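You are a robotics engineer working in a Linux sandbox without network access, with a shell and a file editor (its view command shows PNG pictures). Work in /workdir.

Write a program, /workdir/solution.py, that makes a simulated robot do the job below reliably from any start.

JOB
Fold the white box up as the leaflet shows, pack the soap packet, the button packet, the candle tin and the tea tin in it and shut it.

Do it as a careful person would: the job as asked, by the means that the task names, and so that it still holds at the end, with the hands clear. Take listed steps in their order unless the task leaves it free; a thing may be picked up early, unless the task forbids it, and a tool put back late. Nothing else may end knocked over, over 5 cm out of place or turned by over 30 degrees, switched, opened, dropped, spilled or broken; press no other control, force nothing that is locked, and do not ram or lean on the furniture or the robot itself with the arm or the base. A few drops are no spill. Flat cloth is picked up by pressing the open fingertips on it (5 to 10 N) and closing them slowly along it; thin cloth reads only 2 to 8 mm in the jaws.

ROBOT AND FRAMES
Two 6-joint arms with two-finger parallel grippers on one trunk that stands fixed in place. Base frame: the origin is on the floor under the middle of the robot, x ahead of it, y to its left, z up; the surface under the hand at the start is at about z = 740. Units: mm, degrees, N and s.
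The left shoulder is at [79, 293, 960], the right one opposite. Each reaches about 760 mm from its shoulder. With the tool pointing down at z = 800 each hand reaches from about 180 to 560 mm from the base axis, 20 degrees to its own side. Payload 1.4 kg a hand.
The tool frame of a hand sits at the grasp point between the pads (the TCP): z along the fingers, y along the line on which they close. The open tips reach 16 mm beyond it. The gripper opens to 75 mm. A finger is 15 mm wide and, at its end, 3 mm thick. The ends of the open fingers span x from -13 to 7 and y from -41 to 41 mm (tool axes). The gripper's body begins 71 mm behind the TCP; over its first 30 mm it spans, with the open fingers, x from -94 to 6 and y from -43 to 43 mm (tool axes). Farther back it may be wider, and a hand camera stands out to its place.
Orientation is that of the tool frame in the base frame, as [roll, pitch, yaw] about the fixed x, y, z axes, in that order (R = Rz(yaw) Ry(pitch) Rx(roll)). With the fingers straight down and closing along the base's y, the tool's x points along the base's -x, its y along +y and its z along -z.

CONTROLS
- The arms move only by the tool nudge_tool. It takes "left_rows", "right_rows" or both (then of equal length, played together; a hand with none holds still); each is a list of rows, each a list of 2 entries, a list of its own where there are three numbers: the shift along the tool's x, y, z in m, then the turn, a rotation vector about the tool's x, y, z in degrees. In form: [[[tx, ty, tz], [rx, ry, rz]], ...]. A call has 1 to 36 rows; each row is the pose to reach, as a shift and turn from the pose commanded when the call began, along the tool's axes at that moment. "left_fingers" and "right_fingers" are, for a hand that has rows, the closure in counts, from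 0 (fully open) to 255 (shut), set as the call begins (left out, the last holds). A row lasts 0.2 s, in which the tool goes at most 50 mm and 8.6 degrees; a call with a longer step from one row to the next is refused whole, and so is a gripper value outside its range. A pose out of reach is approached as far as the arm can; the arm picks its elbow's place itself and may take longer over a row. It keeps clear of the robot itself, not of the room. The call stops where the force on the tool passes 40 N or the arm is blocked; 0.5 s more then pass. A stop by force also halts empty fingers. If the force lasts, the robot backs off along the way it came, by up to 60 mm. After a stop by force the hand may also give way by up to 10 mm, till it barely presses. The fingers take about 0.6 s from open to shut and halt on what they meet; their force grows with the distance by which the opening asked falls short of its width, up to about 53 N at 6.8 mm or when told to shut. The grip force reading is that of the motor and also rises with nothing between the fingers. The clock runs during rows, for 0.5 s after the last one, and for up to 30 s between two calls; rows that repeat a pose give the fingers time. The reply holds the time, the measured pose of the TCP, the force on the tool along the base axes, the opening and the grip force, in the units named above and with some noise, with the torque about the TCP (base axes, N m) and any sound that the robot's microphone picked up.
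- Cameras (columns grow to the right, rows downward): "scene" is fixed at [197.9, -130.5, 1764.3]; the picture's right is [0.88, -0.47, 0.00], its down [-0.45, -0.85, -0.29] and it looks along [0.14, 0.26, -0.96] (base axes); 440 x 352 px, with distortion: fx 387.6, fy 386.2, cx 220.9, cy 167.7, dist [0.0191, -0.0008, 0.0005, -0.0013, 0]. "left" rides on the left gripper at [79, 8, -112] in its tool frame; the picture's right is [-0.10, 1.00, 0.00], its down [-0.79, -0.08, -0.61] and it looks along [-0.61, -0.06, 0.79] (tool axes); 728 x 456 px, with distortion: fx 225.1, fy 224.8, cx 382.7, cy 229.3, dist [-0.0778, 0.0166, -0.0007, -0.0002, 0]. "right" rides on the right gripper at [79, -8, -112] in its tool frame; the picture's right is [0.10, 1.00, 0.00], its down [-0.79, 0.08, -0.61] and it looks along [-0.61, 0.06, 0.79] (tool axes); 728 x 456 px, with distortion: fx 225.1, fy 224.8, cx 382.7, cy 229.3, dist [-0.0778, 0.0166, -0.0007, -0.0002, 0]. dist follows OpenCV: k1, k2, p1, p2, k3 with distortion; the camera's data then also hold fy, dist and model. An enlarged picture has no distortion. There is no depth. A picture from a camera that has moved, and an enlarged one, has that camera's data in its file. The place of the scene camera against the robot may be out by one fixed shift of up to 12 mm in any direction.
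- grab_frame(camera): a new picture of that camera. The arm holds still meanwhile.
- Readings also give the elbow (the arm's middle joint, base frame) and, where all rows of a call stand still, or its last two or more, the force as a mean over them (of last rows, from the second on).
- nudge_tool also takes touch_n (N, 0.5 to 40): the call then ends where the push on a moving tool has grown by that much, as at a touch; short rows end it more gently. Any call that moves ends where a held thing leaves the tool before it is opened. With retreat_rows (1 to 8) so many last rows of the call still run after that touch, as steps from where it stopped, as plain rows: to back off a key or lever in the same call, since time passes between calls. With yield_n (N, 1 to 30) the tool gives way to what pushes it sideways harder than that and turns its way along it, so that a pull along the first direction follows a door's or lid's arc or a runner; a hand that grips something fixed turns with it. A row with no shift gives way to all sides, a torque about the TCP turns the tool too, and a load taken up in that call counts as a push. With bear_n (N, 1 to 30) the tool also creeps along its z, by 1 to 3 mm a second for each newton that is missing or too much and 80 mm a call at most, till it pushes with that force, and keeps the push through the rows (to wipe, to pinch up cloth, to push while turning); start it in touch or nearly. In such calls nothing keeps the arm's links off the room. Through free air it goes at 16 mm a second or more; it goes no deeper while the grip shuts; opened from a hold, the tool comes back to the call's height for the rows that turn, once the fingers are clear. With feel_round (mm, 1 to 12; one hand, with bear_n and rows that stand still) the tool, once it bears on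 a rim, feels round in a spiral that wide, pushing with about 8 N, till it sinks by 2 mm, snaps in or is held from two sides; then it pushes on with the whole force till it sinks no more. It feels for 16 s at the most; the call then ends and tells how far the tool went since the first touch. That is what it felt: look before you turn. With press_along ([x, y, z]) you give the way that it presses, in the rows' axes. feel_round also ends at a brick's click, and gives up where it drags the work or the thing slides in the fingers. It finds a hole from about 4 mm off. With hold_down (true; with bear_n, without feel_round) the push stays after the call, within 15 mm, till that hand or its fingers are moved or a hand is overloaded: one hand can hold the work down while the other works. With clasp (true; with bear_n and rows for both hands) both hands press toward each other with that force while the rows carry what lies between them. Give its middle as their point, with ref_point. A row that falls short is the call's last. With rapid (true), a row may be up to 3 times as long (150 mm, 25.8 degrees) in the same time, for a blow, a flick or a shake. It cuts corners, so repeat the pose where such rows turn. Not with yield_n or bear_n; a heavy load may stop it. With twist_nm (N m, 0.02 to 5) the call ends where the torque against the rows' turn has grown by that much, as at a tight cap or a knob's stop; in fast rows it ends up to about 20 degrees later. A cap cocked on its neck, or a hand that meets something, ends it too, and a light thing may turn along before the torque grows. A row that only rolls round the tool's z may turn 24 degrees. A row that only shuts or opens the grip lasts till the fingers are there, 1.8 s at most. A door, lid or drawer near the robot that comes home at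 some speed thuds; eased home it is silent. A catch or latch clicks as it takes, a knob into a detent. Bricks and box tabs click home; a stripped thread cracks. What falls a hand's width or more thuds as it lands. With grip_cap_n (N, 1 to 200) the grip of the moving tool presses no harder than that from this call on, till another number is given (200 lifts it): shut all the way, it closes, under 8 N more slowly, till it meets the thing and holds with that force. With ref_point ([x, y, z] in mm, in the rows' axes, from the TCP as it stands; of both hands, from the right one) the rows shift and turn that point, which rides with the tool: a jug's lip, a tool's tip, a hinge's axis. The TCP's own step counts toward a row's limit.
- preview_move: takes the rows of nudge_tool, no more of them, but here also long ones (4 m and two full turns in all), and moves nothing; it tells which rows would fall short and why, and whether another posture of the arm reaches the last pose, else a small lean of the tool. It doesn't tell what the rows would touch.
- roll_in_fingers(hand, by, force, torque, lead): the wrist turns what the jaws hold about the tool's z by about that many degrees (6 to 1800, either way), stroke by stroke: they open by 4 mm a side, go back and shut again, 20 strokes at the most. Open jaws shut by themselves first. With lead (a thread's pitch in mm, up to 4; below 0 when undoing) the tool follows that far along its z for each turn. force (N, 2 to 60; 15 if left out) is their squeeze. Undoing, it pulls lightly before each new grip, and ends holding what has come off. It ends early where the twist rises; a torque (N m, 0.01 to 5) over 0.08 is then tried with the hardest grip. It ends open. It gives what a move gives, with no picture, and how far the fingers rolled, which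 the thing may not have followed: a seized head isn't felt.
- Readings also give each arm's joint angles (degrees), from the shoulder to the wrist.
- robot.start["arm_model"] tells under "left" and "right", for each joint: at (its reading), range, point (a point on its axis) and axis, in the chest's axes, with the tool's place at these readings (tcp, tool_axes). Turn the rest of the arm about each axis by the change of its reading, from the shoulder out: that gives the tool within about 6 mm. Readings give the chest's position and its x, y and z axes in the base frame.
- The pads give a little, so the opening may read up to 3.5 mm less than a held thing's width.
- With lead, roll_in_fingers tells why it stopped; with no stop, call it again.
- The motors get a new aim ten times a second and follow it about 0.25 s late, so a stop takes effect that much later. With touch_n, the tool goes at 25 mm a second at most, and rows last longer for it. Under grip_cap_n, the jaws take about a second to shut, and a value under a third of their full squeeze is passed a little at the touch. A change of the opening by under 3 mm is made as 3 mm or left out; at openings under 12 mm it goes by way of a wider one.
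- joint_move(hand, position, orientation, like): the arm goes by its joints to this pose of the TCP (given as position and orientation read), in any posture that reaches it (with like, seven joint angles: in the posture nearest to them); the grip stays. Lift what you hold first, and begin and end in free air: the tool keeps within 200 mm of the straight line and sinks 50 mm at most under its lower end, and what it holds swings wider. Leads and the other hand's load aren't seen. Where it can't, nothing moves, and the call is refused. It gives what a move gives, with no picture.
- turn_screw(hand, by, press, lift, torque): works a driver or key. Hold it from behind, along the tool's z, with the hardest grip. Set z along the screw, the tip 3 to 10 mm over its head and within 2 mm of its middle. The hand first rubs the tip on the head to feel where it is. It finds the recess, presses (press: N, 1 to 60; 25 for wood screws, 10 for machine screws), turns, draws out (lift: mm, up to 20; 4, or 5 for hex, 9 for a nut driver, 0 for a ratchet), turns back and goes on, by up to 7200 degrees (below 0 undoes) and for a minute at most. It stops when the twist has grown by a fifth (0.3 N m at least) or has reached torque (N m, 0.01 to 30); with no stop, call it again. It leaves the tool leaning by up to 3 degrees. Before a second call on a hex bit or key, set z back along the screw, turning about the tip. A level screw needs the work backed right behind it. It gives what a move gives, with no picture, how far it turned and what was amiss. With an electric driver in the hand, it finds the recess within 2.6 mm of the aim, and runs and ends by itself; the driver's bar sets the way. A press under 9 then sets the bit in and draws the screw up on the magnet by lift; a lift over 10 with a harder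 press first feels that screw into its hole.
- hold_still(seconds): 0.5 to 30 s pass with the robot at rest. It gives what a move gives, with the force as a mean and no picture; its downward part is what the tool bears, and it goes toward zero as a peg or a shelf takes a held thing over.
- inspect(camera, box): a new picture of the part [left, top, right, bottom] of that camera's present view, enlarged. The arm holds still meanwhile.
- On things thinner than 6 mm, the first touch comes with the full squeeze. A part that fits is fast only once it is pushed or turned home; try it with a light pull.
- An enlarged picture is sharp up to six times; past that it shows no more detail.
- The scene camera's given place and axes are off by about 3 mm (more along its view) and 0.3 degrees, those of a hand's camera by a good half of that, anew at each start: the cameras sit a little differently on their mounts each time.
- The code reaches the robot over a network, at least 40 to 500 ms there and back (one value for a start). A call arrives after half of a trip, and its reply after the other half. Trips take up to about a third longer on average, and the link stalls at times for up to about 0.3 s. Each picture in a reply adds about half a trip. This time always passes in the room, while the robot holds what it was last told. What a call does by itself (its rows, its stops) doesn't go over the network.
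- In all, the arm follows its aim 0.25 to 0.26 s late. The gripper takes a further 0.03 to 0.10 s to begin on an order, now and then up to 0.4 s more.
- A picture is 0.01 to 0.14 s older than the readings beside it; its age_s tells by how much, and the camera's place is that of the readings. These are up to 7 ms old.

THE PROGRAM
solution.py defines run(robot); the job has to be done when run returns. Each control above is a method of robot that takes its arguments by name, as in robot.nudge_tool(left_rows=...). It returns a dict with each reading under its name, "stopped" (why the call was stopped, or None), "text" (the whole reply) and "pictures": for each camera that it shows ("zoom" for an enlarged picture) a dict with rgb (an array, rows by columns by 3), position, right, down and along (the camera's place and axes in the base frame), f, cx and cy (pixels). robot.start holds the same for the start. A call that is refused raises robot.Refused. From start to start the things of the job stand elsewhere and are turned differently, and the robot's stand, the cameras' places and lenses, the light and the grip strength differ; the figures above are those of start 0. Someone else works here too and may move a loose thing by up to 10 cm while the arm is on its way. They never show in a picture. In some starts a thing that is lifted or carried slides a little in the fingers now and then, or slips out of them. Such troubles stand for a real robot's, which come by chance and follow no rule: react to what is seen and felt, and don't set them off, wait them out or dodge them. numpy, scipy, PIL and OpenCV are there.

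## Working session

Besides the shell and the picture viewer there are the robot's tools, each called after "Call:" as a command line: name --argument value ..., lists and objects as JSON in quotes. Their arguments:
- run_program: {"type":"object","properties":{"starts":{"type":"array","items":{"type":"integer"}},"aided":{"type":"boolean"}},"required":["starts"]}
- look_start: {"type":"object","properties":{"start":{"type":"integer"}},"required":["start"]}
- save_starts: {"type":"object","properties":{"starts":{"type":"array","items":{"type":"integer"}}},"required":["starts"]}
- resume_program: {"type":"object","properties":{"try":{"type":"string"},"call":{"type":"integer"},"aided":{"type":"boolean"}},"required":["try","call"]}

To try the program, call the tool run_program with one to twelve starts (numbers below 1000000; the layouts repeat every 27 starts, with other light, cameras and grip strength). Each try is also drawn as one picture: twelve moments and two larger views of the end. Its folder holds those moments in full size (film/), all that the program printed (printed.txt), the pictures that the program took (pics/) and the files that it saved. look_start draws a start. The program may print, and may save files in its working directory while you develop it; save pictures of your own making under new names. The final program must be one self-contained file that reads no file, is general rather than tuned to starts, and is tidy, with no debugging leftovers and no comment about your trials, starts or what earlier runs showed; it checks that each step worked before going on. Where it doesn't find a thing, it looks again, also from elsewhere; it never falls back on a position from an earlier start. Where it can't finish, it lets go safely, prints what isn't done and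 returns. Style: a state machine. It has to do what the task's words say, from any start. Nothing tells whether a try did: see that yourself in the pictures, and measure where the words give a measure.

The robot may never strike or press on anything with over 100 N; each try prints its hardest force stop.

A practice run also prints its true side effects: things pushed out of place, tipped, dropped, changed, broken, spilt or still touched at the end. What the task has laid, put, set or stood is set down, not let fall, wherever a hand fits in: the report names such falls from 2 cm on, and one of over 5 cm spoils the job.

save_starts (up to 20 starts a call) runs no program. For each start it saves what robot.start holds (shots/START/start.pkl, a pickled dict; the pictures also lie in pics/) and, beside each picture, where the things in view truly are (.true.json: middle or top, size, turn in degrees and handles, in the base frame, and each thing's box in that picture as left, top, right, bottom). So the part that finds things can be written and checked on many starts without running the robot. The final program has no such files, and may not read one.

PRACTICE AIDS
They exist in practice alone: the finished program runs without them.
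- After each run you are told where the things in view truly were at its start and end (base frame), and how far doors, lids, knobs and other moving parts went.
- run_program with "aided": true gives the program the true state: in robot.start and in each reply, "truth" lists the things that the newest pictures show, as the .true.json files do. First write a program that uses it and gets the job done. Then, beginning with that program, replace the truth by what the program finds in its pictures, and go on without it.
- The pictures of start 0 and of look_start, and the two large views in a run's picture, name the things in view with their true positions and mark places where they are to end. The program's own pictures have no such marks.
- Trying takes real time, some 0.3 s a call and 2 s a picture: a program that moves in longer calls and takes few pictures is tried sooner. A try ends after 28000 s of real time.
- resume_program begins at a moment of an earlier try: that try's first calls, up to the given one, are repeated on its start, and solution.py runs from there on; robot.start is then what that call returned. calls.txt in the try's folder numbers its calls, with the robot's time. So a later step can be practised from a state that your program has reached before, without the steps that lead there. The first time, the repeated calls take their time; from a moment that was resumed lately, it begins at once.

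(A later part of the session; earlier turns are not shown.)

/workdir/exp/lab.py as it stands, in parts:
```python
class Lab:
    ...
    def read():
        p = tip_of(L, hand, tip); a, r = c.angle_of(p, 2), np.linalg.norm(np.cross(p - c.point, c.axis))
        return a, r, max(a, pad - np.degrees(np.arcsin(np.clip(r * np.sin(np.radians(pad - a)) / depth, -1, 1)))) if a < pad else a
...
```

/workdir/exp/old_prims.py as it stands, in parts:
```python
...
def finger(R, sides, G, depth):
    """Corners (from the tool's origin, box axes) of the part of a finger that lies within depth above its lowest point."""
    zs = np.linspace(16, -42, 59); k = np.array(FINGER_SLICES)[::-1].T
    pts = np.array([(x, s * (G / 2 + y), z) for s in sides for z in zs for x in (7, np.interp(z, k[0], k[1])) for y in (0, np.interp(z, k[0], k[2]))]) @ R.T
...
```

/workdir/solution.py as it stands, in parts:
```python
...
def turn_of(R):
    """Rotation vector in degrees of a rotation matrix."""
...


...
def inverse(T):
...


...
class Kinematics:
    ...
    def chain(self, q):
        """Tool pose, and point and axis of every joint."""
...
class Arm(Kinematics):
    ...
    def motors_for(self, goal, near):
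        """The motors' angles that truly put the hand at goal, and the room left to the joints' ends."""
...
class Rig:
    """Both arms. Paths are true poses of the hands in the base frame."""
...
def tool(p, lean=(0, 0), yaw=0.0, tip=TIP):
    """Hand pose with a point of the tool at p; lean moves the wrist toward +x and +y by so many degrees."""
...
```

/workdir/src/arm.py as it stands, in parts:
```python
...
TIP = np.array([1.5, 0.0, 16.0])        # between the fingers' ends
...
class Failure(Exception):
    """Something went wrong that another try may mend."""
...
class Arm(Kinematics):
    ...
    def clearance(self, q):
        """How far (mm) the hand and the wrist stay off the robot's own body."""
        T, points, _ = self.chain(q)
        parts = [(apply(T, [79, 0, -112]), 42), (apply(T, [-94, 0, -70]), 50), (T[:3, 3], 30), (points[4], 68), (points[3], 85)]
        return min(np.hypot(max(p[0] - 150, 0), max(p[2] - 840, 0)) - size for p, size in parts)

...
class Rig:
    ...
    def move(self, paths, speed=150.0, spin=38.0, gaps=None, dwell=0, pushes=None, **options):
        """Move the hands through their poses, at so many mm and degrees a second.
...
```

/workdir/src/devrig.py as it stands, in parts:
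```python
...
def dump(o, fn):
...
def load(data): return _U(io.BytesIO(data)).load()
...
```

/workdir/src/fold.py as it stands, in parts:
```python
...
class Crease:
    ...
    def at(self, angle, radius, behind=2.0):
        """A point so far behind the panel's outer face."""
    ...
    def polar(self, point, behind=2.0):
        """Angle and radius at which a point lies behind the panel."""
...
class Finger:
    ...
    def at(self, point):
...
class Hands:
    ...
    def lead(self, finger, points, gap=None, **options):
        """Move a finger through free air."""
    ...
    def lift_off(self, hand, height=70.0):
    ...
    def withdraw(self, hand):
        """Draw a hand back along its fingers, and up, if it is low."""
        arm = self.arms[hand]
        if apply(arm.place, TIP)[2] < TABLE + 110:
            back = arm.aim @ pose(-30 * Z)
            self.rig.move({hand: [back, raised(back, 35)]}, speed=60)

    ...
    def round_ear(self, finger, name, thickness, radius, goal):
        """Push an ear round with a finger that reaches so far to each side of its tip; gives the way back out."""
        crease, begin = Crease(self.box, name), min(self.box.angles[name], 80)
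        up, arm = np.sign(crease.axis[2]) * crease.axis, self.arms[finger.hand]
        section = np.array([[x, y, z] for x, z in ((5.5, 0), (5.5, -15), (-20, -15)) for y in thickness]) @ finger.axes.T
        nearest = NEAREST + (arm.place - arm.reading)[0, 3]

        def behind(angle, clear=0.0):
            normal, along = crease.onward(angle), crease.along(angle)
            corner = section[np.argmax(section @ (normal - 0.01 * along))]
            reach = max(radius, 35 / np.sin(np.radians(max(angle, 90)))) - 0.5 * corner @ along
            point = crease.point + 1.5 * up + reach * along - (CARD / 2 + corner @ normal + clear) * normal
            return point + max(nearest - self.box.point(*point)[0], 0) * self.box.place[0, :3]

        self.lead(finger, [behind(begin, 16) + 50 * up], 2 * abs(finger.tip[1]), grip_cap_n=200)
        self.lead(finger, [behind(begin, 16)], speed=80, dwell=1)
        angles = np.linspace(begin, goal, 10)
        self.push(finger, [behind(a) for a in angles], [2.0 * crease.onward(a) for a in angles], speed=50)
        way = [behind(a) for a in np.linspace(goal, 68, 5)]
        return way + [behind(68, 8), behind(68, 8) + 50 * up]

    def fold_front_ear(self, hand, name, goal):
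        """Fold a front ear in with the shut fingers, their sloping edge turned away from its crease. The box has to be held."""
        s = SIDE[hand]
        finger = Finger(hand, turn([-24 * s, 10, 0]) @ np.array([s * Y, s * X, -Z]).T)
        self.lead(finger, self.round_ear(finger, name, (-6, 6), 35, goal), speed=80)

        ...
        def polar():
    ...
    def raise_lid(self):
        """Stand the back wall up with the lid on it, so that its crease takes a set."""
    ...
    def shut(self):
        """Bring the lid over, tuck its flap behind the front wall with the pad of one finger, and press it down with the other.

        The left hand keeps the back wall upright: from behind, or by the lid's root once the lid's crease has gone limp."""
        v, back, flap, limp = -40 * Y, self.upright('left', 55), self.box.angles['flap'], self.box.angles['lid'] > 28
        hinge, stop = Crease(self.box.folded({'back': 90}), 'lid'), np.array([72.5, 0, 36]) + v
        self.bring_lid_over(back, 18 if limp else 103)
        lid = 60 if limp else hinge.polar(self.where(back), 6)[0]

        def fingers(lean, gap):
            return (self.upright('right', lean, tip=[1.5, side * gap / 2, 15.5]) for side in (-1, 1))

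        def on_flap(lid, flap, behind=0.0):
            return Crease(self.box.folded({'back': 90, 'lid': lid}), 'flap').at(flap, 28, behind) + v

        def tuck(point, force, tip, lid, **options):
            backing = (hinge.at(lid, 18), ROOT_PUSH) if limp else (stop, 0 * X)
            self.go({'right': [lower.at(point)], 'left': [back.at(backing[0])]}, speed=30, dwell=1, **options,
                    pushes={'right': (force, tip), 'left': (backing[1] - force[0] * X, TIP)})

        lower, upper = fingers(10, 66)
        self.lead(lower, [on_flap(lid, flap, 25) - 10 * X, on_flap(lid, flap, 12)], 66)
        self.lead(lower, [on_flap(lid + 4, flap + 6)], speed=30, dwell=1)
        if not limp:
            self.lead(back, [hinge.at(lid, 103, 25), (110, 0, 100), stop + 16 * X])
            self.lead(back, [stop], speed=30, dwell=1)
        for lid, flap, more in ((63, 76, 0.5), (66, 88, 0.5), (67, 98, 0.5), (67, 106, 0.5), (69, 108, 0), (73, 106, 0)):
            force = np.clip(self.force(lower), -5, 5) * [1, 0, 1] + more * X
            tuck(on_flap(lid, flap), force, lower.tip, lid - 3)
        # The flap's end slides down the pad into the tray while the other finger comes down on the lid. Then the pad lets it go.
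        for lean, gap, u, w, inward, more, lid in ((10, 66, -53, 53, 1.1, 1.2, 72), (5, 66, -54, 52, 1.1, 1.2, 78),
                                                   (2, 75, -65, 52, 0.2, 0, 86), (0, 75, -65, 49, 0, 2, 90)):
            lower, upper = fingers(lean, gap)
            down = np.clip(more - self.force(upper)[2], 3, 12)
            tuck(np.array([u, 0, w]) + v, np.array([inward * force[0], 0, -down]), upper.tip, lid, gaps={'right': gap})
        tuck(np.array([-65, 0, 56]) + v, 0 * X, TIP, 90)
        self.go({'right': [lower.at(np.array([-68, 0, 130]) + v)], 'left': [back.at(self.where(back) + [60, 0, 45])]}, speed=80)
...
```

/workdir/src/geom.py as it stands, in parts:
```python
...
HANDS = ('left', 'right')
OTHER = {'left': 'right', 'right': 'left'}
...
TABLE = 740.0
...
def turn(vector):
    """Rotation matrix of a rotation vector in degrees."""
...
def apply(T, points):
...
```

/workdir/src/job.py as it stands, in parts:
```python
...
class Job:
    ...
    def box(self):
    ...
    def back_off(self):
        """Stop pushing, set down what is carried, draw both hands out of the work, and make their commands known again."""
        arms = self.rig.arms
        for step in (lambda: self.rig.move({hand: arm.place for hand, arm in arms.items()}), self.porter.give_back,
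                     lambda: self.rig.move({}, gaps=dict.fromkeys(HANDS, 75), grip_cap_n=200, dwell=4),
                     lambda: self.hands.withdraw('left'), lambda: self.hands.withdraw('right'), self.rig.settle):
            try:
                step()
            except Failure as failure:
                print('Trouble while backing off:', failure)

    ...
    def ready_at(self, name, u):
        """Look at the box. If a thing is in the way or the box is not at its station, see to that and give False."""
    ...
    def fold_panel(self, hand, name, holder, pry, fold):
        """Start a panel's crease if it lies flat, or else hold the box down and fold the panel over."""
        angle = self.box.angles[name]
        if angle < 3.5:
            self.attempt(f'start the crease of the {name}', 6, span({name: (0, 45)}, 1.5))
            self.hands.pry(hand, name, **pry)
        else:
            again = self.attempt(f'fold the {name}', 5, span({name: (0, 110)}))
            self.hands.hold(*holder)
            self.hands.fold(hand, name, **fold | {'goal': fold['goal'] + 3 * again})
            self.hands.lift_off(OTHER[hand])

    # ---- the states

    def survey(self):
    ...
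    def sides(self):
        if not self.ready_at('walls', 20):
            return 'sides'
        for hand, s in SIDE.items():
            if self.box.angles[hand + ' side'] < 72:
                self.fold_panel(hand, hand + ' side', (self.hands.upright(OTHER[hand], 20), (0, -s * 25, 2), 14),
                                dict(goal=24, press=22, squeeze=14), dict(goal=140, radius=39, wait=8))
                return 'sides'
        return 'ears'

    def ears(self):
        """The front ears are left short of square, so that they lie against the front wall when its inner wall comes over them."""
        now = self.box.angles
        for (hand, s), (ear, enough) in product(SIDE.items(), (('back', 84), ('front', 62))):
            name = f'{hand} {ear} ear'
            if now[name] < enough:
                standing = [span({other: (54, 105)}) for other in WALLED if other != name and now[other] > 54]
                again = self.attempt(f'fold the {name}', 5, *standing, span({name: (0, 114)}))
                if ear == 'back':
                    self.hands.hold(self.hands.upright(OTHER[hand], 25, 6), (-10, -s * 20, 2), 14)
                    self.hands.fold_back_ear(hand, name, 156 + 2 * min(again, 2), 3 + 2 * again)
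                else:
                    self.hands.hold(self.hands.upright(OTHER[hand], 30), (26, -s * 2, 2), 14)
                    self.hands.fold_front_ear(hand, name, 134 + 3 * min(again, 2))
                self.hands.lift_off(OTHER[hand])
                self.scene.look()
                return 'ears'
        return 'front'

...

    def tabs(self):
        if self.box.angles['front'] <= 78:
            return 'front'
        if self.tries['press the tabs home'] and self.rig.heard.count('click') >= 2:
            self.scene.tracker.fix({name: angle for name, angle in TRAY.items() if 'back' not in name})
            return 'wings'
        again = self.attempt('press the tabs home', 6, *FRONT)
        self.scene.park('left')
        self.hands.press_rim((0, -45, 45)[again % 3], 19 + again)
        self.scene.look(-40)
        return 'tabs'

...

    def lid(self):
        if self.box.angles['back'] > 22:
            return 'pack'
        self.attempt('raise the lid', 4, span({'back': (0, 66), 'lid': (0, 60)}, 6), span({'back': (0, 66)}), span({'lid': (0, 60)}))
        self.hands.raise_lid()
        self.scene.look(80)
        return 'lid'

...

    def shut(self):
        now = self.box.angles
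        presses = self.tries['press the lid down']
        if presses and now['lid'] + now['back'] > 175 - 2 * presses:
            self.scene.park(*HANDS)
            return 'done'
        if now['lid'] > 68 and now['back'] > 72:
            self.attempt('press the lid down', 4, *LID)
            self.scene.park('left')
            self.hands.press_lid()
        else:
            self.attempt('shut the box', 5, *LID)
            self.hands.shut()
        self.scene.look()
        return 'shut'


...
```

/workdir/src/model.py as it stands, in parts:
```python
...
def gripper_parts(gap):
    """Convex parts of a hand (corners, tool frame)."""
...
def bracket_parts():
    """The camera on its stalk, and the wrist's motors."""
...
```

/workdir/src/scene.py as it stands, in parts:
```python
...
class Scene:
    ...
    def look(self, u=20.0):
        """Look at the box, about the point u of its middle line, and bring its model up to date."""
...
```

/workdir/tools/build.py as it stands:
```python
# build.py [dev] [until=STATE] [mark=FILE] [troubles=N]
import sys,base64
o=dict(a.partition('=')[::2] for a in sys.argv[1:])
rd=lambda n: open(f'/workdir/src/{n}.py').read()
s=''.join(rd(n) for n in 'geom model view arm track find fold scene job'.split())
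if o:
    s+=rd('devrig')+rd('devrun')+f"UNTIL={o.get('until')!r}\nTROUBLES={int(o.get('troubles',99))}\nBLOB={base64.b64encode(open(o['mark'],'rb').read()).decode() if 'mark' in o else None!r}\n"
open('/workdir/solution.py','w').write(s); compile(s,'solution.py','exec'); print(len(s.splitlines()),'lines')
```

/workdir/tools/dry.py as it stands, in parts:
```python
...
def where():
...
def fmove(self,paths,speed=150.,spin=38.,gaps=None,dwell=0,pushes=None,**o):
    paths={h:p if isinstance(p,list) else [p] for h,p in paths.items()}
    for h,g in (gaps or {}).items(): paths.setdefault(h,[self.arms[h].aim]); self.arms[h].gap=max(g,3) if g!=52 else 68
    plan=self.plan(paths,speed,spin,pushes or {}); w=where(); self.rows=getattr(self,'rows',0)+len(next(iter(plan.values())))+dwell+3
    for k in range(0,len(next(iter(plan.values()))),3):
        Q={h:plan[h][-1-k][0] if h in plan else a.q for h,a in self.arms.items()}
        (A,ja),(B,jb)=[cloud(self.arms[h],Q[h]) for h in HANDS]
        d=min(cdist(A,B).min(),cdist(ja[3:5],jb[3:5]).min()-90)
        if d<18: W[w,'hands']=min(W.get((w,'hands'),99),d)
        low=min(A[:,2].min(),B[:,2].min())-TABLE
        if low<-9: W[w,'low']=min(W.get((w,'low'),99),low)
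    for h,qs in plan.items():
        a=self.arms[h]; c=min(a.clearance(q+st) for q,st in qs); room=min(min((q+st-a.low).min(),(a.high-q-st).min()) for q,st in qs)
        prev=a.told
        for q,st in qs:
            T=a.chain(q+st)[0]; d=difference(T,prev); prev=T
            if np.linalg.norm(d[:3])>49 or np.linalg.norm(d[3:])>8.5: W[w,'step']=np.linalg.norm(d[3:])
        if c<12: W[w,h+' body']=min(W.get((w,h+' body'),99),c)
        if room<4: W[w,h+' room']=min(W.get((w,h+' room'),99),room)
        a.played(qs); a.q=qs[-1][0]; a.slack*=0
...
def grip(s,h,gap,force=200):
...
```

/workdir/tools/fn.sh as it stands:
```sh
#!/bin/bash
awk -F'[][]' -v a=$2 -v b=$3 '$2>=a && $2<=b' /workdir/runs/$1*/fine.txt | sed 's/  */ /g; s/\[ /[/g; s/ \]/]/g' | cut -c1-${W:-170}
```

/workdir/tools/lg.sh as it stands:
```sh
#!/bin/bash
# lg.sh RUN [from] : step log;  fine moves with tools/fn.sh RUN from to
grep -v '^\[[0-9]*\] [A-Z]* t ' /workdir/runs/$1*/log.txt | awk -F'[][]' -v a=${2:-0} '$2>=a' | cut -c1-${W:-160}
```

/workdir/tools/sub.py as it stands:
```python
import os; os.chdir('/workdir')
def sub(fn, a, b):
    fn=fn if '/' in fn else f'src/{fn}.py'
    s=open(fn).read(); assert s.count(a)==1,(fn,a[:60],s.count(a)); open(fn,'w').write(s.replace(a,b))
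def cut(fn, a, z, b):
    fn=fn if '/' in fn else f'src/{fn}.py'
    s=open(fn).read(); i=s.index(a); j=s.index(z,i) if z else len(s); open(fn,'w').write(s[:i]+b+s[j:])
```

Call:
run_program --starts '[0]'

```text
start 0: the program ran to its end; ended at 3 s after 21 calls; force stops 0; side effects: none; picture: runs/066_start0/film.png
truly, at the start (base frame, mm): white box middle [374.0, 25.0, 741.0], turned -63.0 degrees; soap packet middle [230.0, 236.0, 749.0], turned 63.0 degrees; white box inside top [375.0, 25.0, 743.0], turned -63.0 degrees; button packet middle [376.0, -193.0, 749.0], turned 106.0 degrees; candle tin middle [347.0, 270.0, 750.0], turned 125.0 degrees; tea tin middle [483.0, -263.0, 750.0], turned -11.0 degrees; white box right front ear middle [343.0, -125.0, 741.0], turned to -0.0 degrees (shut 90.0, open 0.0); white box left back ear middle [402.0, 173.0, 741.0], turned to 0.0 degrees (shut 90.0, open 0.0); white box left side middle [319.0, 132.0, 741.0], turned to 0.0 degrees (shut 90.0, open 0.0); white box wall top middle [267.0, -29.0, 741.0], turned to -0.0 degrees (shut 90.0, open 0.0); white box front wall middle [291.0, -17.0, 741.0], turned to -0.0 degrees (shut 90.0, open 0.0); white box inner wall middle [243.0, -41.0, 741.0], turned to -0.0 degrees (shut 90.0, open 0.0); white box right side middle [428.0, -82.0, 741.0], turned to 0.0 degrees (shut 90.0, open 0.0); white box left lid wing middle [487.0, 205.0, 741.0], turned to 0.0 degrees (shut 90.0, open 0.0); white box left front ear middle [235.0, 89.0, 741.0], turned to -0.0 degrees (shut 90.0, open 0.0); white box back wall middle [456.0, 67.0, 741.0], turned to -0.0 degrees (shut 90.0, open 0.0)
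truly, at the end (base frame, mm): white box middle [374.0, 25.0, 741.0], turned -63.0 degrees; soap packet middle [230.0, 236.0, 749.0], turned 63.0 degrees; white box inside top [375.0, 25.0, 743.0], turned -63.0 degrees; button packet middle [376.0, -193.0, 749.0], turned 106.0 degrees; candle tin middle [347.0, 270.0, 750.0], turned 125.0 degrees; tea tin middle [483.0, -263.0, 750.0], turned -11.0 degrees; white box right front ear middle [343.0, -125.0, 741.0], turned to -0.0 degrees (shut 90.0, open 0.0); white box left back ear middle [402.0, 173.0, 741.0], turned to 0.0 degrees (shut 90.0, open 0.0); white box left side middle [319.0, 132.0, 741.0], turned to 0.0 degrees (shut 90.0, open 0.0); white box wall top middle [267.0, -29.0, 741.0], turned to -0.0 degrees (shut 90.0, open 0.0); white box front wall middle [291.0, -17.0, 741.0], turned to -0.0 degrees (shut 90.0, open 0.0); white box inner wall middle [243.0, -41.0, 741.0], turned to -0.0 degrees (shut 90.0, open 0.0); white box right side middle [428.0, -82.0, 741.0], turned to 0.0 degrees (shut 90.0, open 0.0); white box left lid wing middle [487.0, 205.0, 741.0], turned to 0.0 degrees (shut 90.0, open 0.0); white box left front ear middle [235.0, 89.0, 741.0], turned to -0.0 degrees (shut 90.0, open 0.0); white box back wall middle [456.0, 67.0, 741.0], turned to -0.0 degrees (shut 90.0, open 0.0)
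truly, parts that move: white box right front ear turns from 90 (shut) to 0 (open) degrees: -0 at the start, -0 to -0 on the way, -0 at the end; white box left back ear turns from 90 (shut) to 0 (open) degrees: 0 at the start, 0 to 0 on the way, 0 at the end; white box left side turns from 90 (shut) to 0 (open) degrees: 0 at the start, 0 to 0 on the way, 0 at the end; white box wall top turns from 90 (shut) to 0 (open) degrees: -0 at the start, -0 to -0 on the way, -0 at the end; white box front wall turns from 90 (shut) to 0 (open) degrees: -0 at the start, -0 to -0 on the way, -0 at the end; white box inner wall turns from 90 (shut) to 0 (open) degrees: -0 at the start, -0 to -0 on the way, -0 at the end; white box right side turns from 90 (shut) to 0 (open) degrees: 0 at the start, 0 to 0 on the way, 0 at the end; white box left lid wing turns from 90 (shut) to 0 (open) degrees: 0 at the start, 0 to 0 on the way, 0 at the end
10 0 224b c30 P[ 218.  119. 1026.][250.  82. 958.] 212b c33 P[ 206.  138. 1077.][ 239.  102. 1009.] 224b c30 P[ 219.   55. 1026.][246.  13. 959.]
10 10 208b c29 P[ 240.  112. 1024.][268.  83. 950.] 200b c24 P[ 233.  131. 1074.][ 261.  103. 1000.] 208b c29 P[ 239.   49. 1024.][264.  14. 952.]
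24 0 224b c34 P[ 209.  171. 1022.][253. 132. 962.] 212b c34 P[ 197.  190. 1072.][ 242.  153. 1012.] 224b c34 P[ 209.  111. 1020.][248.  62. 964.]
24 10 208b c32 P[ 233.  163. 1021.][272. 132. 953.] 200b c24 P[ 226.  181. 1072.][ 265.  154. 1002.] 208b c32 P[ 231.  103. 1020.][266.  62. 956.]
24 20 196b c22 P[ 263.  154. 1013.][292. 133. 938.] 196b c22 P[ 266.  172. 1063.][294. 155. 986.] 196b c22 P[ 257.   94. 1013.][288.  62. 942.]
17 20 196b c22 P[ 265.  129. 1016.][291. 108. 939.] 196b c22 P[ 267.  148. 1066.][292. 130. 988.] 196b c22 P[ 260.   68. 1016.][286.  38. 942.]
24 30 192b c20 P[301. 144. 998.][318. 133. 916.] 196b c24 P[ 309.  163. 1047.][323. 156. 964.] 192b c20 P[292.  83. 999.][314.  62. 921.]
```

```bash
cd /workdir; python3 tools/build.py >/dev/null; python3 - <<'E'
s=open('/workdir/solution.py').read()
s+='''
import re,pickle
def run(robot):
    rig=Rig(robot); arm=rig.arms['left']; T0=arm.told; rng=np.random.default_rng(1); out=[]
    for n in range(260):
        yaw=rng.uniform(-110,30) if n%3 else rng.uniform(-100,-50); lean=(rng.uniform(-10,25),rng.uniform(-10,45)); y,w=rng.uniform(0,150),rng.choice([2,25,50,80])
        def probe(xs):
            Ts=[tool([x,y,740+w],lean,yaw) for x in xs]
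            rows=[[((inverse(T0)@T)[:3,3]/1000).tolist(),turn_of(inverse(T0)@T).tolist()] for T in Ts]
            t=robot.preview_move(left_rows=rows)['text']; m=re.search(r'fall short: rows? (\\d+)',t)
            k=int(m.group(1))-1 if m else -1
            return xs[k],k,Ts[k],t
        x,k,T,t=probe(np.arange(340,140,-10.))
        if k<1 or 'body' not in t[:170]: continue
        x,k,T,t=probe(np.r_[340,np.arange(x+10,x-1,-1.)])
        if k>0: out.append((yaw,lean,y,w,x,T,arm.chain(arm.motors_for(T,arm.home)[0])[1]))
    pickle.dump(out,open('body.pkl','wb')); print(len(out))
'''
open('/workdir/solution.py','w').write(s)
E
```

```text
(no output)
```

Call:
run_program --starts '[0]'

```text
start 0: the program ran to its end; ended at 75 s after 481 calls; force stops 0; side effects: none; picture: runs/067_start0/film.png
truly, at the start (base frame, mm): white box middle [374.0, 25.0, 741.0], turned -63.0 degrees; soap packet middle [230.0, 236.0, 749.0], turned 63.0 degrees; white box inside top [375.0, 25.0, 743.0], turned -63.0 degrees; button packet middle [376.0, -193.0, 749.0], turned 106.0 degrees; candle tin middle [347.0, 270.0, 750.0], turned 125.0 degrees; tea tin middle [483.0, -263.0, 750.0], turned -11.0 degrees; white box right front ear middle [343.0, -125.0, 741.0], turned to -0.0 degrees (shut 90.0, open 0.0); white box left back ear middle [402.0, 173.0, 741.0], turned to 0.0 degrees (shut 90.0, open 0.0); white box left side middle [319.0, 132.0, 741.0], turned to 0.0 degrees (shut 90.0, open 0.0); white box wall top middle [267.0, -29.0, 741.0], turned to -0.0 degrees (shut 90.0, open 0.0); white box front wall middle [291.0, -17.0, 741.0], turned to -0.0 degrees (shut 90.0, open 0.0); white box inner wall middle [243.0, -41.0, 741.0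], turned to -0.0 degrees (shut 90.0, open 0.0); white box right side middle [428.0, -82.0, 741.0], turned to 0.0 degrees (shut 90.0, open 0.0); white box left lid wing middle [487.0, 205.0, 741.0], turned to 0.0 degrees (shut 90.0, open 0.0); white box left front ear middle [235.0, 89.0, 741.0], turned to -0.0 degrees (shut 90.0, open 0.0); white box back wall middle [456.0, 67.0, 741.0], turned to -0.0 degrees (shut 90.0, open 0.0)
truly, at the end (base frame, mm): white box middle [374.0, 25.0, 741.0], turned -63.0 degrees; soap packet middle [230.0, 236.0, 749.0], turned 63.0 degrees; white box inside top [375.0, 25.0, 743.0], turned -63.0 degrees; button packet middle [376.0, -193.0, 749.0], turned 106.0 degrees; candle tin middle [347.0, 270.0, 750.0], turned 125.0 degrees; tea tin middle [483.0, -263.0, 750.0], turned -11.0 degrees; white box right front ear middle [343.0, -125.0, 741.0], turned to -0.0 degrees (shut 90.0, open 0.0); white box left back ear middle [402.0, 173.0, 741.0], turned to 0.0 degrees (shut 90.0, open 0.0); white box left side middle [319.0, 132.0, 741.0], turned to 0.0 degrees (shut 90.0, open 0.0); white box wall top middle [267.0, -29.0, 741.0], turned to -0.0 degrees (shut 90.0, open 0.0); white box front wall middle [291.0, -17.0, 741.0], turned to -0.0 degrees (shut 90.0, open 0.0); white box inner wall middle [243.0, -41.0, 741.0], turned to -0.0 degrees (shut 90.0, open 0.0); white box right side middle [428.0, -82.0, 741.0], turned to 0.0 degrees (shut 90.0, open 0.0); white box left lid wing middle [487.0, 205.0, 741.0], turned to 0.0 degrees (shut 90.0, open 0.0); white box left front ear middle [235.0, 89.0, 741.0], turned to -0.0 degrees (shut 90.0, open 0.0); white box back wall middle [456.0, 67.0, 741.0], turned to -0.0 degrees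 (shut 90.0, open 0.0)
truly, parts that move: white box right front ear turns from 90 (shut) to 0 (open) degrees: -0 at the start, -0 to -0 on the way, -0 at the end; white box left back ear turns from 90 (shut) to 0 (open) degrees: 0 at the start, 0 to 0 on the way, 0 at the end; white box left side turns from 90 (shut) to 0 (open) degrees: 0 at the start, 0 to 0 on the way, 0 at the end; white box wall top turns from 90 (shut) to 0 (open) degrees: -0 at the start, -0 to -0 on the way, -0 at the end; white box front wall turns from 90 (shut) to 0 (open) degrees: -0 at the start, -0 to -0 on the way, -0 at the end; white box inner wall turns from 90 (shut) to 0 (open) degrees: -0 at the start, -0 to -0 on the way, -0 at the end; white box right side turns from 90 (shut) to 0 (open) degrees: 0 at the start, 0 to 0 on the way, 0 at the end; white box left lid wing turns from 90 (shut) to 0 (open) degrees: 0 at the start, 0 to 0 on the way, 0 at the end
214
```

```bash
cd /workdir; cat > /tmp/t.py <<'E'
exec(open('/workdir/tools/dev.py').read())
D=pickle.load(open('runs/067_start0/body.pkl','rb'))
Ts=np.array([d[5] for d in D]); P=np.array([d[6] for d in D])
def dist(p): return np.hypot(np.maximum(p[...,0]-150,0),np.maximum(p[...,2]-840,0))
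def cl(S):
    S=S.reshape(-1,4); p=np.einsum('nij,kj->nki',Ts[:,:3,:3],S[:,:3])+Ts[:,None,:3,3]
    return np.c_[dist(p)-S[:,3],dist(P[:,4])-68,dist(P[:,3])-85]
S0=np.array([[79,0,-112,42],[-94,0,-70,50],[0,0,0,30.]]); c=cl(S0).min(1); print('old',np.percentile(c,[0,10,50,90,100]).round(1))
for S0 in (np.array([[79,0,-112,42],[-45,0,-60,75],[0,0,0,40.]]),np.array([[79,0,-112,42],[-45,0,-60,75],[0,0,0,40.],[-20,0,-25,55]])):
    f=least_squares(lambda s:np.r_[cl(s).min(1),0.02*(s-S0.ravel())],S0.ravel(),loss='soft_l1'); C=cl(f.x); c=C.min(1)
    print(f.x.reshape(-1,4).round(),np.percentile(c,[0,3,10,50,90,97,100]).round(1),np.bincount(C.argmin(1)))
for i in np.argsort(-np.abs(c))[:6]: print(np.round(D[i][0]),np.round(D[i][1]),np.round(D[i][2:5]),C[i].round())
E
python3 /tmp/t.py
```

```text
old [-18.6 -10.5   9.1  28.1  46.8]
[[  80.    7. -116.   33.]
 [ -50.    6.  -62.   85.]
 [ -11.  -21.  -14.   44.]] [-14.1 -10.6  -7.2   0.1   5.7  11.9  17.2] [ 28  67 119]
[[  82.    8. -116.   32.]
 [ -27.  -25.  -60.   56.]
 [ -25.   31.  -16.   46.]
 [  -6.  -33.   -8.   30.]] [-11.1  -7.   -5.2  -0.1   4.6   7.8  11. ] [25 55 39 95]
21.0 [23. 17.] [  8.   2. 162.] [ 22.  19. -11.  10.  85.  85.]
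-108.0 [12.  3.] [143.   2. 232.] [112.  11.  64.  24.  90. 110.]
-62.0 [-5. 23.] [123.  50. 223.] [ 20.  10.  64.  15. 115. 129.]
-31.0 [23. -9.] [130.   2. 172.] [ 24.   5.  24.  -9.  89. 104.]
-97.0 [24. 31.] [ 51.   2. 192.] [69. -8. 37. -9. 90. 92.]
-105.0 [-5. 34.] [ 91.   2. 253.] [90.  9. 77. 37. 71. 64.]
```

```bash
cd /workdir; cat > /tmp/t.py <<'E'
exec(open('/workdir/tools/dev.py').read())
D=pickle.load(open('runs/067_start0/body.pkl','rb'))
Ts=np.array([d[5] for d in D]); P=np.array([d[6] for d in D])
def dist(p): return np.hypot(np.maximum(p[...,0]-150,0),np.maximum(p[...,2]-840,0))
def cloud(part):
    t=np.linspace(0,1,7)[:,None,None,None]; return (part[:,None]*t+part[None]*(1-t)).reshape(-1,3)
for gap in (75,40,0):
    parts=gripper_parts(gap)+bracket_parts()
    C=np.array([[dist(apply(T,cloud(p))).min() for p in parts] for T in Ts]); c=C.min(1)
    print(gap,np.percentile(c,[0,3,10,50,90,97,100]).round(1),{k:(int((C.argmin(1)==k).sum()),np.percentile(c[C.argmin(1)==k],[0,50,100]).round().tolist()) for k in set(C.argmin(1).tolist())})
E
python3 /tmp/t.py; grep -n -A16 "^def gripper_parts" src/*.py | cut -c1-170
```

```text
75 [ 0.   0.   3.   8.6 12.5 14.3 17.3] {0: (28, [0.0, 6.0, 11.0]), 1: (1, [11.0, 11.0, 11.0]), 2: (7, [5.0, 8.0, 11.0]), 3: (2, [11.0, 11.0, 12.0]), 4: (4, [7.0, 8.0, 16.0]), 5: (54, [0.0, 10.0, 14.0]), 6: (15, [9.0, 10.0, 14.0]), 7: (45, [3.0, 7.0, 15.0]), 8: (9, [7.0, 9.0, 11.0]), 9: (18, [6.0, 7.0, 10.0]), 13: (30, [0.0, 6.0, 17.0]), 14: (1, [0.0, 0.0, 0.0])}
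40 [ 0.   0.   6.2 19.  26.4 27.7 29.8] {0: (28, [0.0, 11.0, 19.0]), 1: (1, [20.0, 20.0, 20.0]), 2: (5, [12.0, 14.0, 16.0]), 3: (2, [13.0, 14.0, 15.0]), 5: (37, [4.0, 20.0, 28.0]), 6: (12, [13.0, 26.0, 30.0]), 7: (53, [13.0, 22.0, 29.0]), 8: (7, [13.0, 25.0, 28.0]), 9: (12, [18.0, 24.0, 26.0]), 10: (6, [11.0, 13.0, 24.0]), 13: (47, [0.0, 10.0, 26.0]), 14: (4, [0.0, 19.0, 22.0])}
0 [ 0.   0.   7.7 23.6 39.6 45.5 47.4] {0: (24, [6.0, 16.0, 29.0]), 1: (2, [20.0, 25.0, 31.0]), 2: (1, [14.0, 14.0, 14.0]), 3: (1, [13.0, 13.0, 13.0]), 5: (26, [6.0, 33.0, 47.0]), 6: (7, [23.0, 42.0, 47.0]), 7: (12, [15.0, 36.0, 45.0]), 10: (81, [11.0, 27.0, 42.0]), 13: (56, [0.0, 14.0, 32.0]), 14: (4, [0.0, 19.0, 22.0])}
src/model.py:138:def gripper_parts(gap):
src/model.py-139-    """Convex parts of a hand (corners, tool frame)."""
src/model.py-140-    parts = []
src/model.py-141-    for s in (1, -1):
src/model.py-142-        rings = [[(x, s * (gap / 2 + y), z) for x in (7, back) for y in (0, thick)] for z, back, thick in FINGER_SLICES]
src/model.py-143-        parts += [np.array(a + b, float) for a, b in zip(rings, rings[1:])]
src/model.py-144-    for xs, ys, zs in (((-94, 8), (-46, 46), (-90, -60)), ((-82, -14), (-31, 31), (-150, -90))):
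src/model.py-145-        parts.append(np.array([(x, y, z) for x in xs for y in ys for z in zs], float))
src/model.py-146-    return parts
src/model.py-147-
src/model.py-148-
src/model.py-149-def bracket_parts():
src/model.py-150-    """The camera on its stalk, and the wrist's motors."""
src/model.py-151-    return [np.array([(x, y, z) for x in xs for y in ys for z in zs], float)
src/model.py-152-            for xs, ys, zs in (((-20, 75), (-13, 13), (-125, -113)), ((70, 102), (-20, 20), (-136, -104)),
src/model.py-153-                               ((-110, 22), (-66, 66), (-215, -135)))]
```

```bash
cd /workdir; tools/fn.sh 065_start36 284 311 | cut -c1-120; grep -h "fold_front_ear" runs/065_start{37,44,50,68}/log.txt | cut -c1-100
```

```text
[285] go (295, 17, -1) | l [-98. 151. 64.9] F [0.2 -0.4 -1.2] g0 
[287] go (295, 17, -1) | l [-95.9 135.9 17.4] F [0. -0.4 -2.] g0 
[289] go (297, 17, -2) LFE=99 LS=92 | l [-65. 77. 35.6] F [3.8 -1.2 -3.1] g0 
[291] go (297, 17, -2) LFE=52 LS=80 | l [-98.8 97.4 78.4] F [0.3 0.1 -0.3] g0 
[305] go (297, 18, -2) | l [-110.4 106.4 77.9] F [0.1 -1.1 -3.2] g0 
[307] go (297, 18, -2) | l [-108.7 97. 29.7] F [-0.2 -1.2 -4.6] g0 
[309] go (297, 18, -2) LFE=145 LS=88 | l [-35.9 62. 34.4] F [1.1 -0.3 -2.4] g0 
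[311] go (297, 18, -2) LFE=76 LS=78 | l [-99.2 89.7 76.9] F [0.4 0.6 1.2] g0 
[363]   fold_front_ear left left front ear  (326,12,-4) LFE=48 LS=80
[383]   fold_front_ear left left front ear  (326,13,-4) LFE=76
[428]   fold_front_ear right right front ear  (329,18,-2) LBE=90 LS=80 RFE=49 RS=82
[448]   fold_front_ear right right front ear  (329,18,-2) RFE=76 RS=80
[297]   fold_front_ear left left front ear  (365,0,3) LFE=48 LS=80
[317]   fold_front_ear left left front ear  (365,1,3) LFE=77
[362]   fold_front_ear right right front ear  (368,4,4) LS=80 RFE=51 RS=80
[382]   fold_front_ear right right front ear  (368,3,4) RFE=76 RS=79
[334]   fold_front_ear left left front ear  (370,-1,5) LFE=48 LS=80
[354]   fold_front_ear left left front ear  (370,0,5) LFE=77 LS=78
[399]   fold_front_ear right right front ear  (371,2,5) LS=80 RFE=45 RS=80
[419]   fold_front_ear right right front ear  (371,2,5) RFE=77 RS=77
[261]   fold_front_ear left left front ear  (370,9,-6) LFE=45 LS=81
[281]   fold_front_ear left left front ear  (370,10,-6) LFE=76 LS=78
[326]   fold_front_ear right right front ear  (374,16,-4) LBE=89 LS=81 RFE=45 RS=80
[346]   fold_front_ear right right front ear  (374,16,-4) RFE=77 RS=77
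```

```bash
cd /workdir; python3 - <<'E'
exec(open('tools/sub.py').read())
sub('fold',"""        self.lead(finger, [behind(begin, 16) + 50 * up], 2 * abs(finger.tip[1]), grip_cap_n=200)
""","""        self.rig.move({}, gaps={finger.hand: 2 * abs(finger.tip[1])}, grip_cap_n=200, dwell=3)
        self.lead(finger, [behind(begin, 16) + 50 * up])
""")
sub('fold',"turn([-24 * s, 10, 0])","turn([-24 * s, 13, 0])")
sub('arm',"""        parts = [(apply(T, [79, 0, -112]), 42), (apply(T, [-94, 0, -70]), 50), (T[:3, 3], 30), (points[4], 68), (points[3], 85)]
""","""        hand = [([79, 0, -112], 42), ([-94, 0, -70], 50), *(([-15, y, -45], 42) for y in (-36, 36)), *(([0, y, 5], 24) for y in (-36, 36))]
        parts = [(apply(T, p), size) for p, size in hand] + [(points[4], 68), (points[3], 85)]
""")
sub('arm','"""How far (mm) the hand and the wrist stay off','"""How far (mm) the open hand and the wrist stay off')
sub('fold',"""        lid = 60 if limp else hinge.polar(self.where(back), 6)[0]
""","")
sub('fold',"""[on_flap(lid, flap, 25) - 10 * X, on_flap(lid, flap, 12)], 66)
        self.lead(lower, [on_flap(lid + 4, flap + 6)], speed=30, dwell=1)""","""[on_flap(56, flap, 25) - 10 * X, on_flap(56, flap, 12)], 66)
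        self.lead(lower, [on_flap(61, flap + 8)], speed=30, dwell=1)""")
sub('fold',"[hinge.at(lid, 103, 25), (110, 0, 100)","[hinge.at(58, 103, 25), (110, 0, 100)")
sub('fold',"""            force = np.clip(self.force(lower), -5, 5) * [1, 0, 1] + more * X
""","""            if self.force(lower)[2] < -7 and self.where(lower)[2] > 77:
                raise Failure("the lid's flap has slipped off the finger")
            force = np.clip(self.force(lower), -5, 5) * [1, 0, 1] + more * X
""")
sub('job',"""        arms = self.rig.arms
        for step in (lambda: self.rig.move({hand: arm.place for hand, arm in arms.items()}), self.porter.give_back,
                     lambda: self.rig.move({}, gaps=dict.fromkeys(HANDS, 75), grip_cap_n=200, dwell=4),
                     lambda: self.hands.withdraw('left'), lambda: self.hands.withdraw('right'), self.rig.settle):
""","""        for step in (lambda: self.rig.move({hand: arm.place for hand, arm in self.rig.arms.items()}), self.porter.give_back,
                     lambda: self.hands.withdraw('right'), lambda: self.hands.withdraw('left'), self.rig.settle):
""")
sub('fold',"""        \"\"\"Draw a hand back along its fingers, and up, if it is low.\"\"\"
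        arm = self.arms[hand]
        if apply(arm.place, TIP)[2] < TABLE + 110:
""","""        \"\"\"If a hand is low, let go of what it may hold, and draw it back along its fingers and up.\"\"\"
        arm = self.arms[hand]
        if apply(arm.place, TIP)[2] < TABLE + 110:
            if arm.gap > 0.8:
                self.rig.grip(hand, 75)
""")
# every state looks first if something was tried since the last look
sub('job',"""                self.hands.lift_off(OTHER[hand])
                self.scene.look()
                return 'ears'
""","""                self.hands.lift_off(OTHER[hand])
                return 'ears'
""")
sub('job',"""        now = self.box.angles
        for (hand, s), (ear, enough)""","""        if not self.ready_at('walls', 20):
            return 'ears'
        now = self.box.angles
        for (hand, s), (ear, enough)""")
sub('job',"""    def tabs(self):
""","""    def tabs(self):
        self.scene.look(-40)
""")
sub('job',"""19 + again)
        self.scene.look(-40)
""","""19 + again)
""")
sub('job',"""    def lid(self):
""","""    def lid(self):
        self.scene.look(80)
""")
sub('job',"""        self.hands.raise_lid()
        self.scene.look(80)
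""","""        self.hands.raise_lid()
""")
sub('job',"""    def shut(self):
""","""    def shut(self):
        if not self.ready_at('lid', 20):
            return 'shut'
""")
sub('job',"""            self.hands.shut()
        self.scene.look()
""","""            self.hands.shut()
""")
E
grep -h "roll_inner\|press_rim" runs/065_start{37,44,50,68}/log.txt | cut -c1-130; grep -n "def follow" -A32 src/track.py
```

```text
[584]   roll_inner_wall   (318,5,90) front=90 inner=99 LFE=90 LS=89 RFE=90 RS=89 rim=80
[599]   press_rim   (318,5,90) inner=91 rim=88
[521]   roll_inner_wall   (341,5,89) front=90 inner=99 LFE=90 LS=89 RFE=90 RS=89 rim=80
[536]   press_rim   (341,4,89) inner=94 rim=86
[555]   roll_inner_wall   (347,-2,90) front=90 inner=99 LFE=90 LS=89 RFE=90 RS=89 rim=80
[570]   press_rim   (347,-2,90) inner=92 rim=87
[482]   roll_inner_wall   (345,5,90) front=90 inner=99 LFE=90 LS=89 RFE=90 RS=89 rim=80
[497]   press_rim   (345,5,90) inner=91 rim=89
150:    def follow(self, views, choices, far=False):
151-        """Find the box again after it was handled. Each of the choices lists the angles that some creases may have."""
152-        def beyond(names):
153-            return [panel for panel in PANELS if set(lineage(panel)) & names]
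154-
155-        for view in views:
156-            self.seat(view)
157-        names = [{name for angles in choice for name in angles} for choice in choices]
158-        handled = left = set().union(*names)
159-        if far:
160-            self.search_place(views, 14, 8.0, beyond(left))
161-        self.search_place(views, 7, 3.0, beyond(left))
162-        for choice, settled in zip(choices, names):
163-            left = left - settled
164-            self.search_folds(views, choice, beyond(left))
165-        loose = {name for name, angle in self.box.angles.items() if name in handled or abs(angle) > 3} - self.fixed
166-        self.doubt(15.0, 6.0, {name: 3.0 if name in loose else 0.2 for name in CREASES})
167-        return self.fit(views, (5, 3, 2))
168-
169-
170-def span(ranges, step=3.0):
171-    """All sets of angles within the given ranges of some creases."""
172-    return [dict(zip(ranges, angles)) for angles in product(*(np.arange(low, high + 1, step) for low, high in ranges.values()))]
```

```bash
cd /workdir; python3 - <<'E'
exec(open('tools/sub.py').read())
sub('job',"""        if not self.ready_at('lid', 20):
            return 'shut'
""","""        self.scene.look()
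""")
E
sed -i 's/if c<12: W/if c<-8: W/' tools/dry.py; python3 tools/dry.py 0:150 13:100 23:280 2>&1 | tail -20; for r in 37 68; do tools/lg.sh 065_start$r | grep -B3 -A6 "no longer" | cut -c1-140 | head -12; done
```

```text
0:150 E0 82.0 756s 3 [1, 1, 1, 1]
     ears/fold_front_ear/round_ear hands 18
     shut/shut hands 3
13:100 E0 82.0 747s 3 [1, 1, 1, 1]
     ears/fold_front_ear/round_ear left body -20
     ears/fold_front_ear/round_ear hands 18
     ears/fold_front_ear left body -14
     shut/shut hands 3
23:280 E0 257.0 778s 4 [1, 1, 1, 1]
     shut/shut hands 3
[947]   put   (311,-63,90) back=37 RBE=89
[951]     look 0.78 (323,-59,89) err(12,4,-1) RW=96/92
[956]   locate button packet  (311,-63,90) 
[959]   pick button packet right FAILED the button packet is no longer under the hand (311,-63,90) 
[959] FAILURE the button packet is no longer under the hand
[971]     look 0.74 (322,-59,89) err(11,4,-1) RW=96/92
[979]   locate button packet  (311,-63,90) 
[990]   pick button packet right  (311,-63,90) 
[1004]   put   (311,-63,90) 
[1008]     look 0.75 (322,-60,89) err(11,3,-1) RW=97/92
[1013]   locate candle tin  (311,-63,90) 
[864]   put   (342,-60,90) 
[868]     look 0.74 (339,-61,90) err(-3,-1,-0) RW=99/94
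[873]   locate soap packet  (342,-60,90) 
[876]   pick soap packet left FAILED the soap packet is no longer under the hand (342,-60,90) 
[876] FAILURE the soap packet is no longer under the hand
[888]     look 0.70 (339,-61,90) err(-3,-1,-0) RW=98/94
[901]   locate soap packet  (342,-60,90) 
[906]   locate soap packet  (342,-60,90) 
[917]   pick soap packet left  (342,-60,90) 
[931]   put   (342,-60,90) 
[935]     look 0.67 (339,-61,90) err(-3,-1,-0) RW=98/94
```

```bash
cd /workdir; python3 tools/build.py dev
```

```text
2080 lines
```

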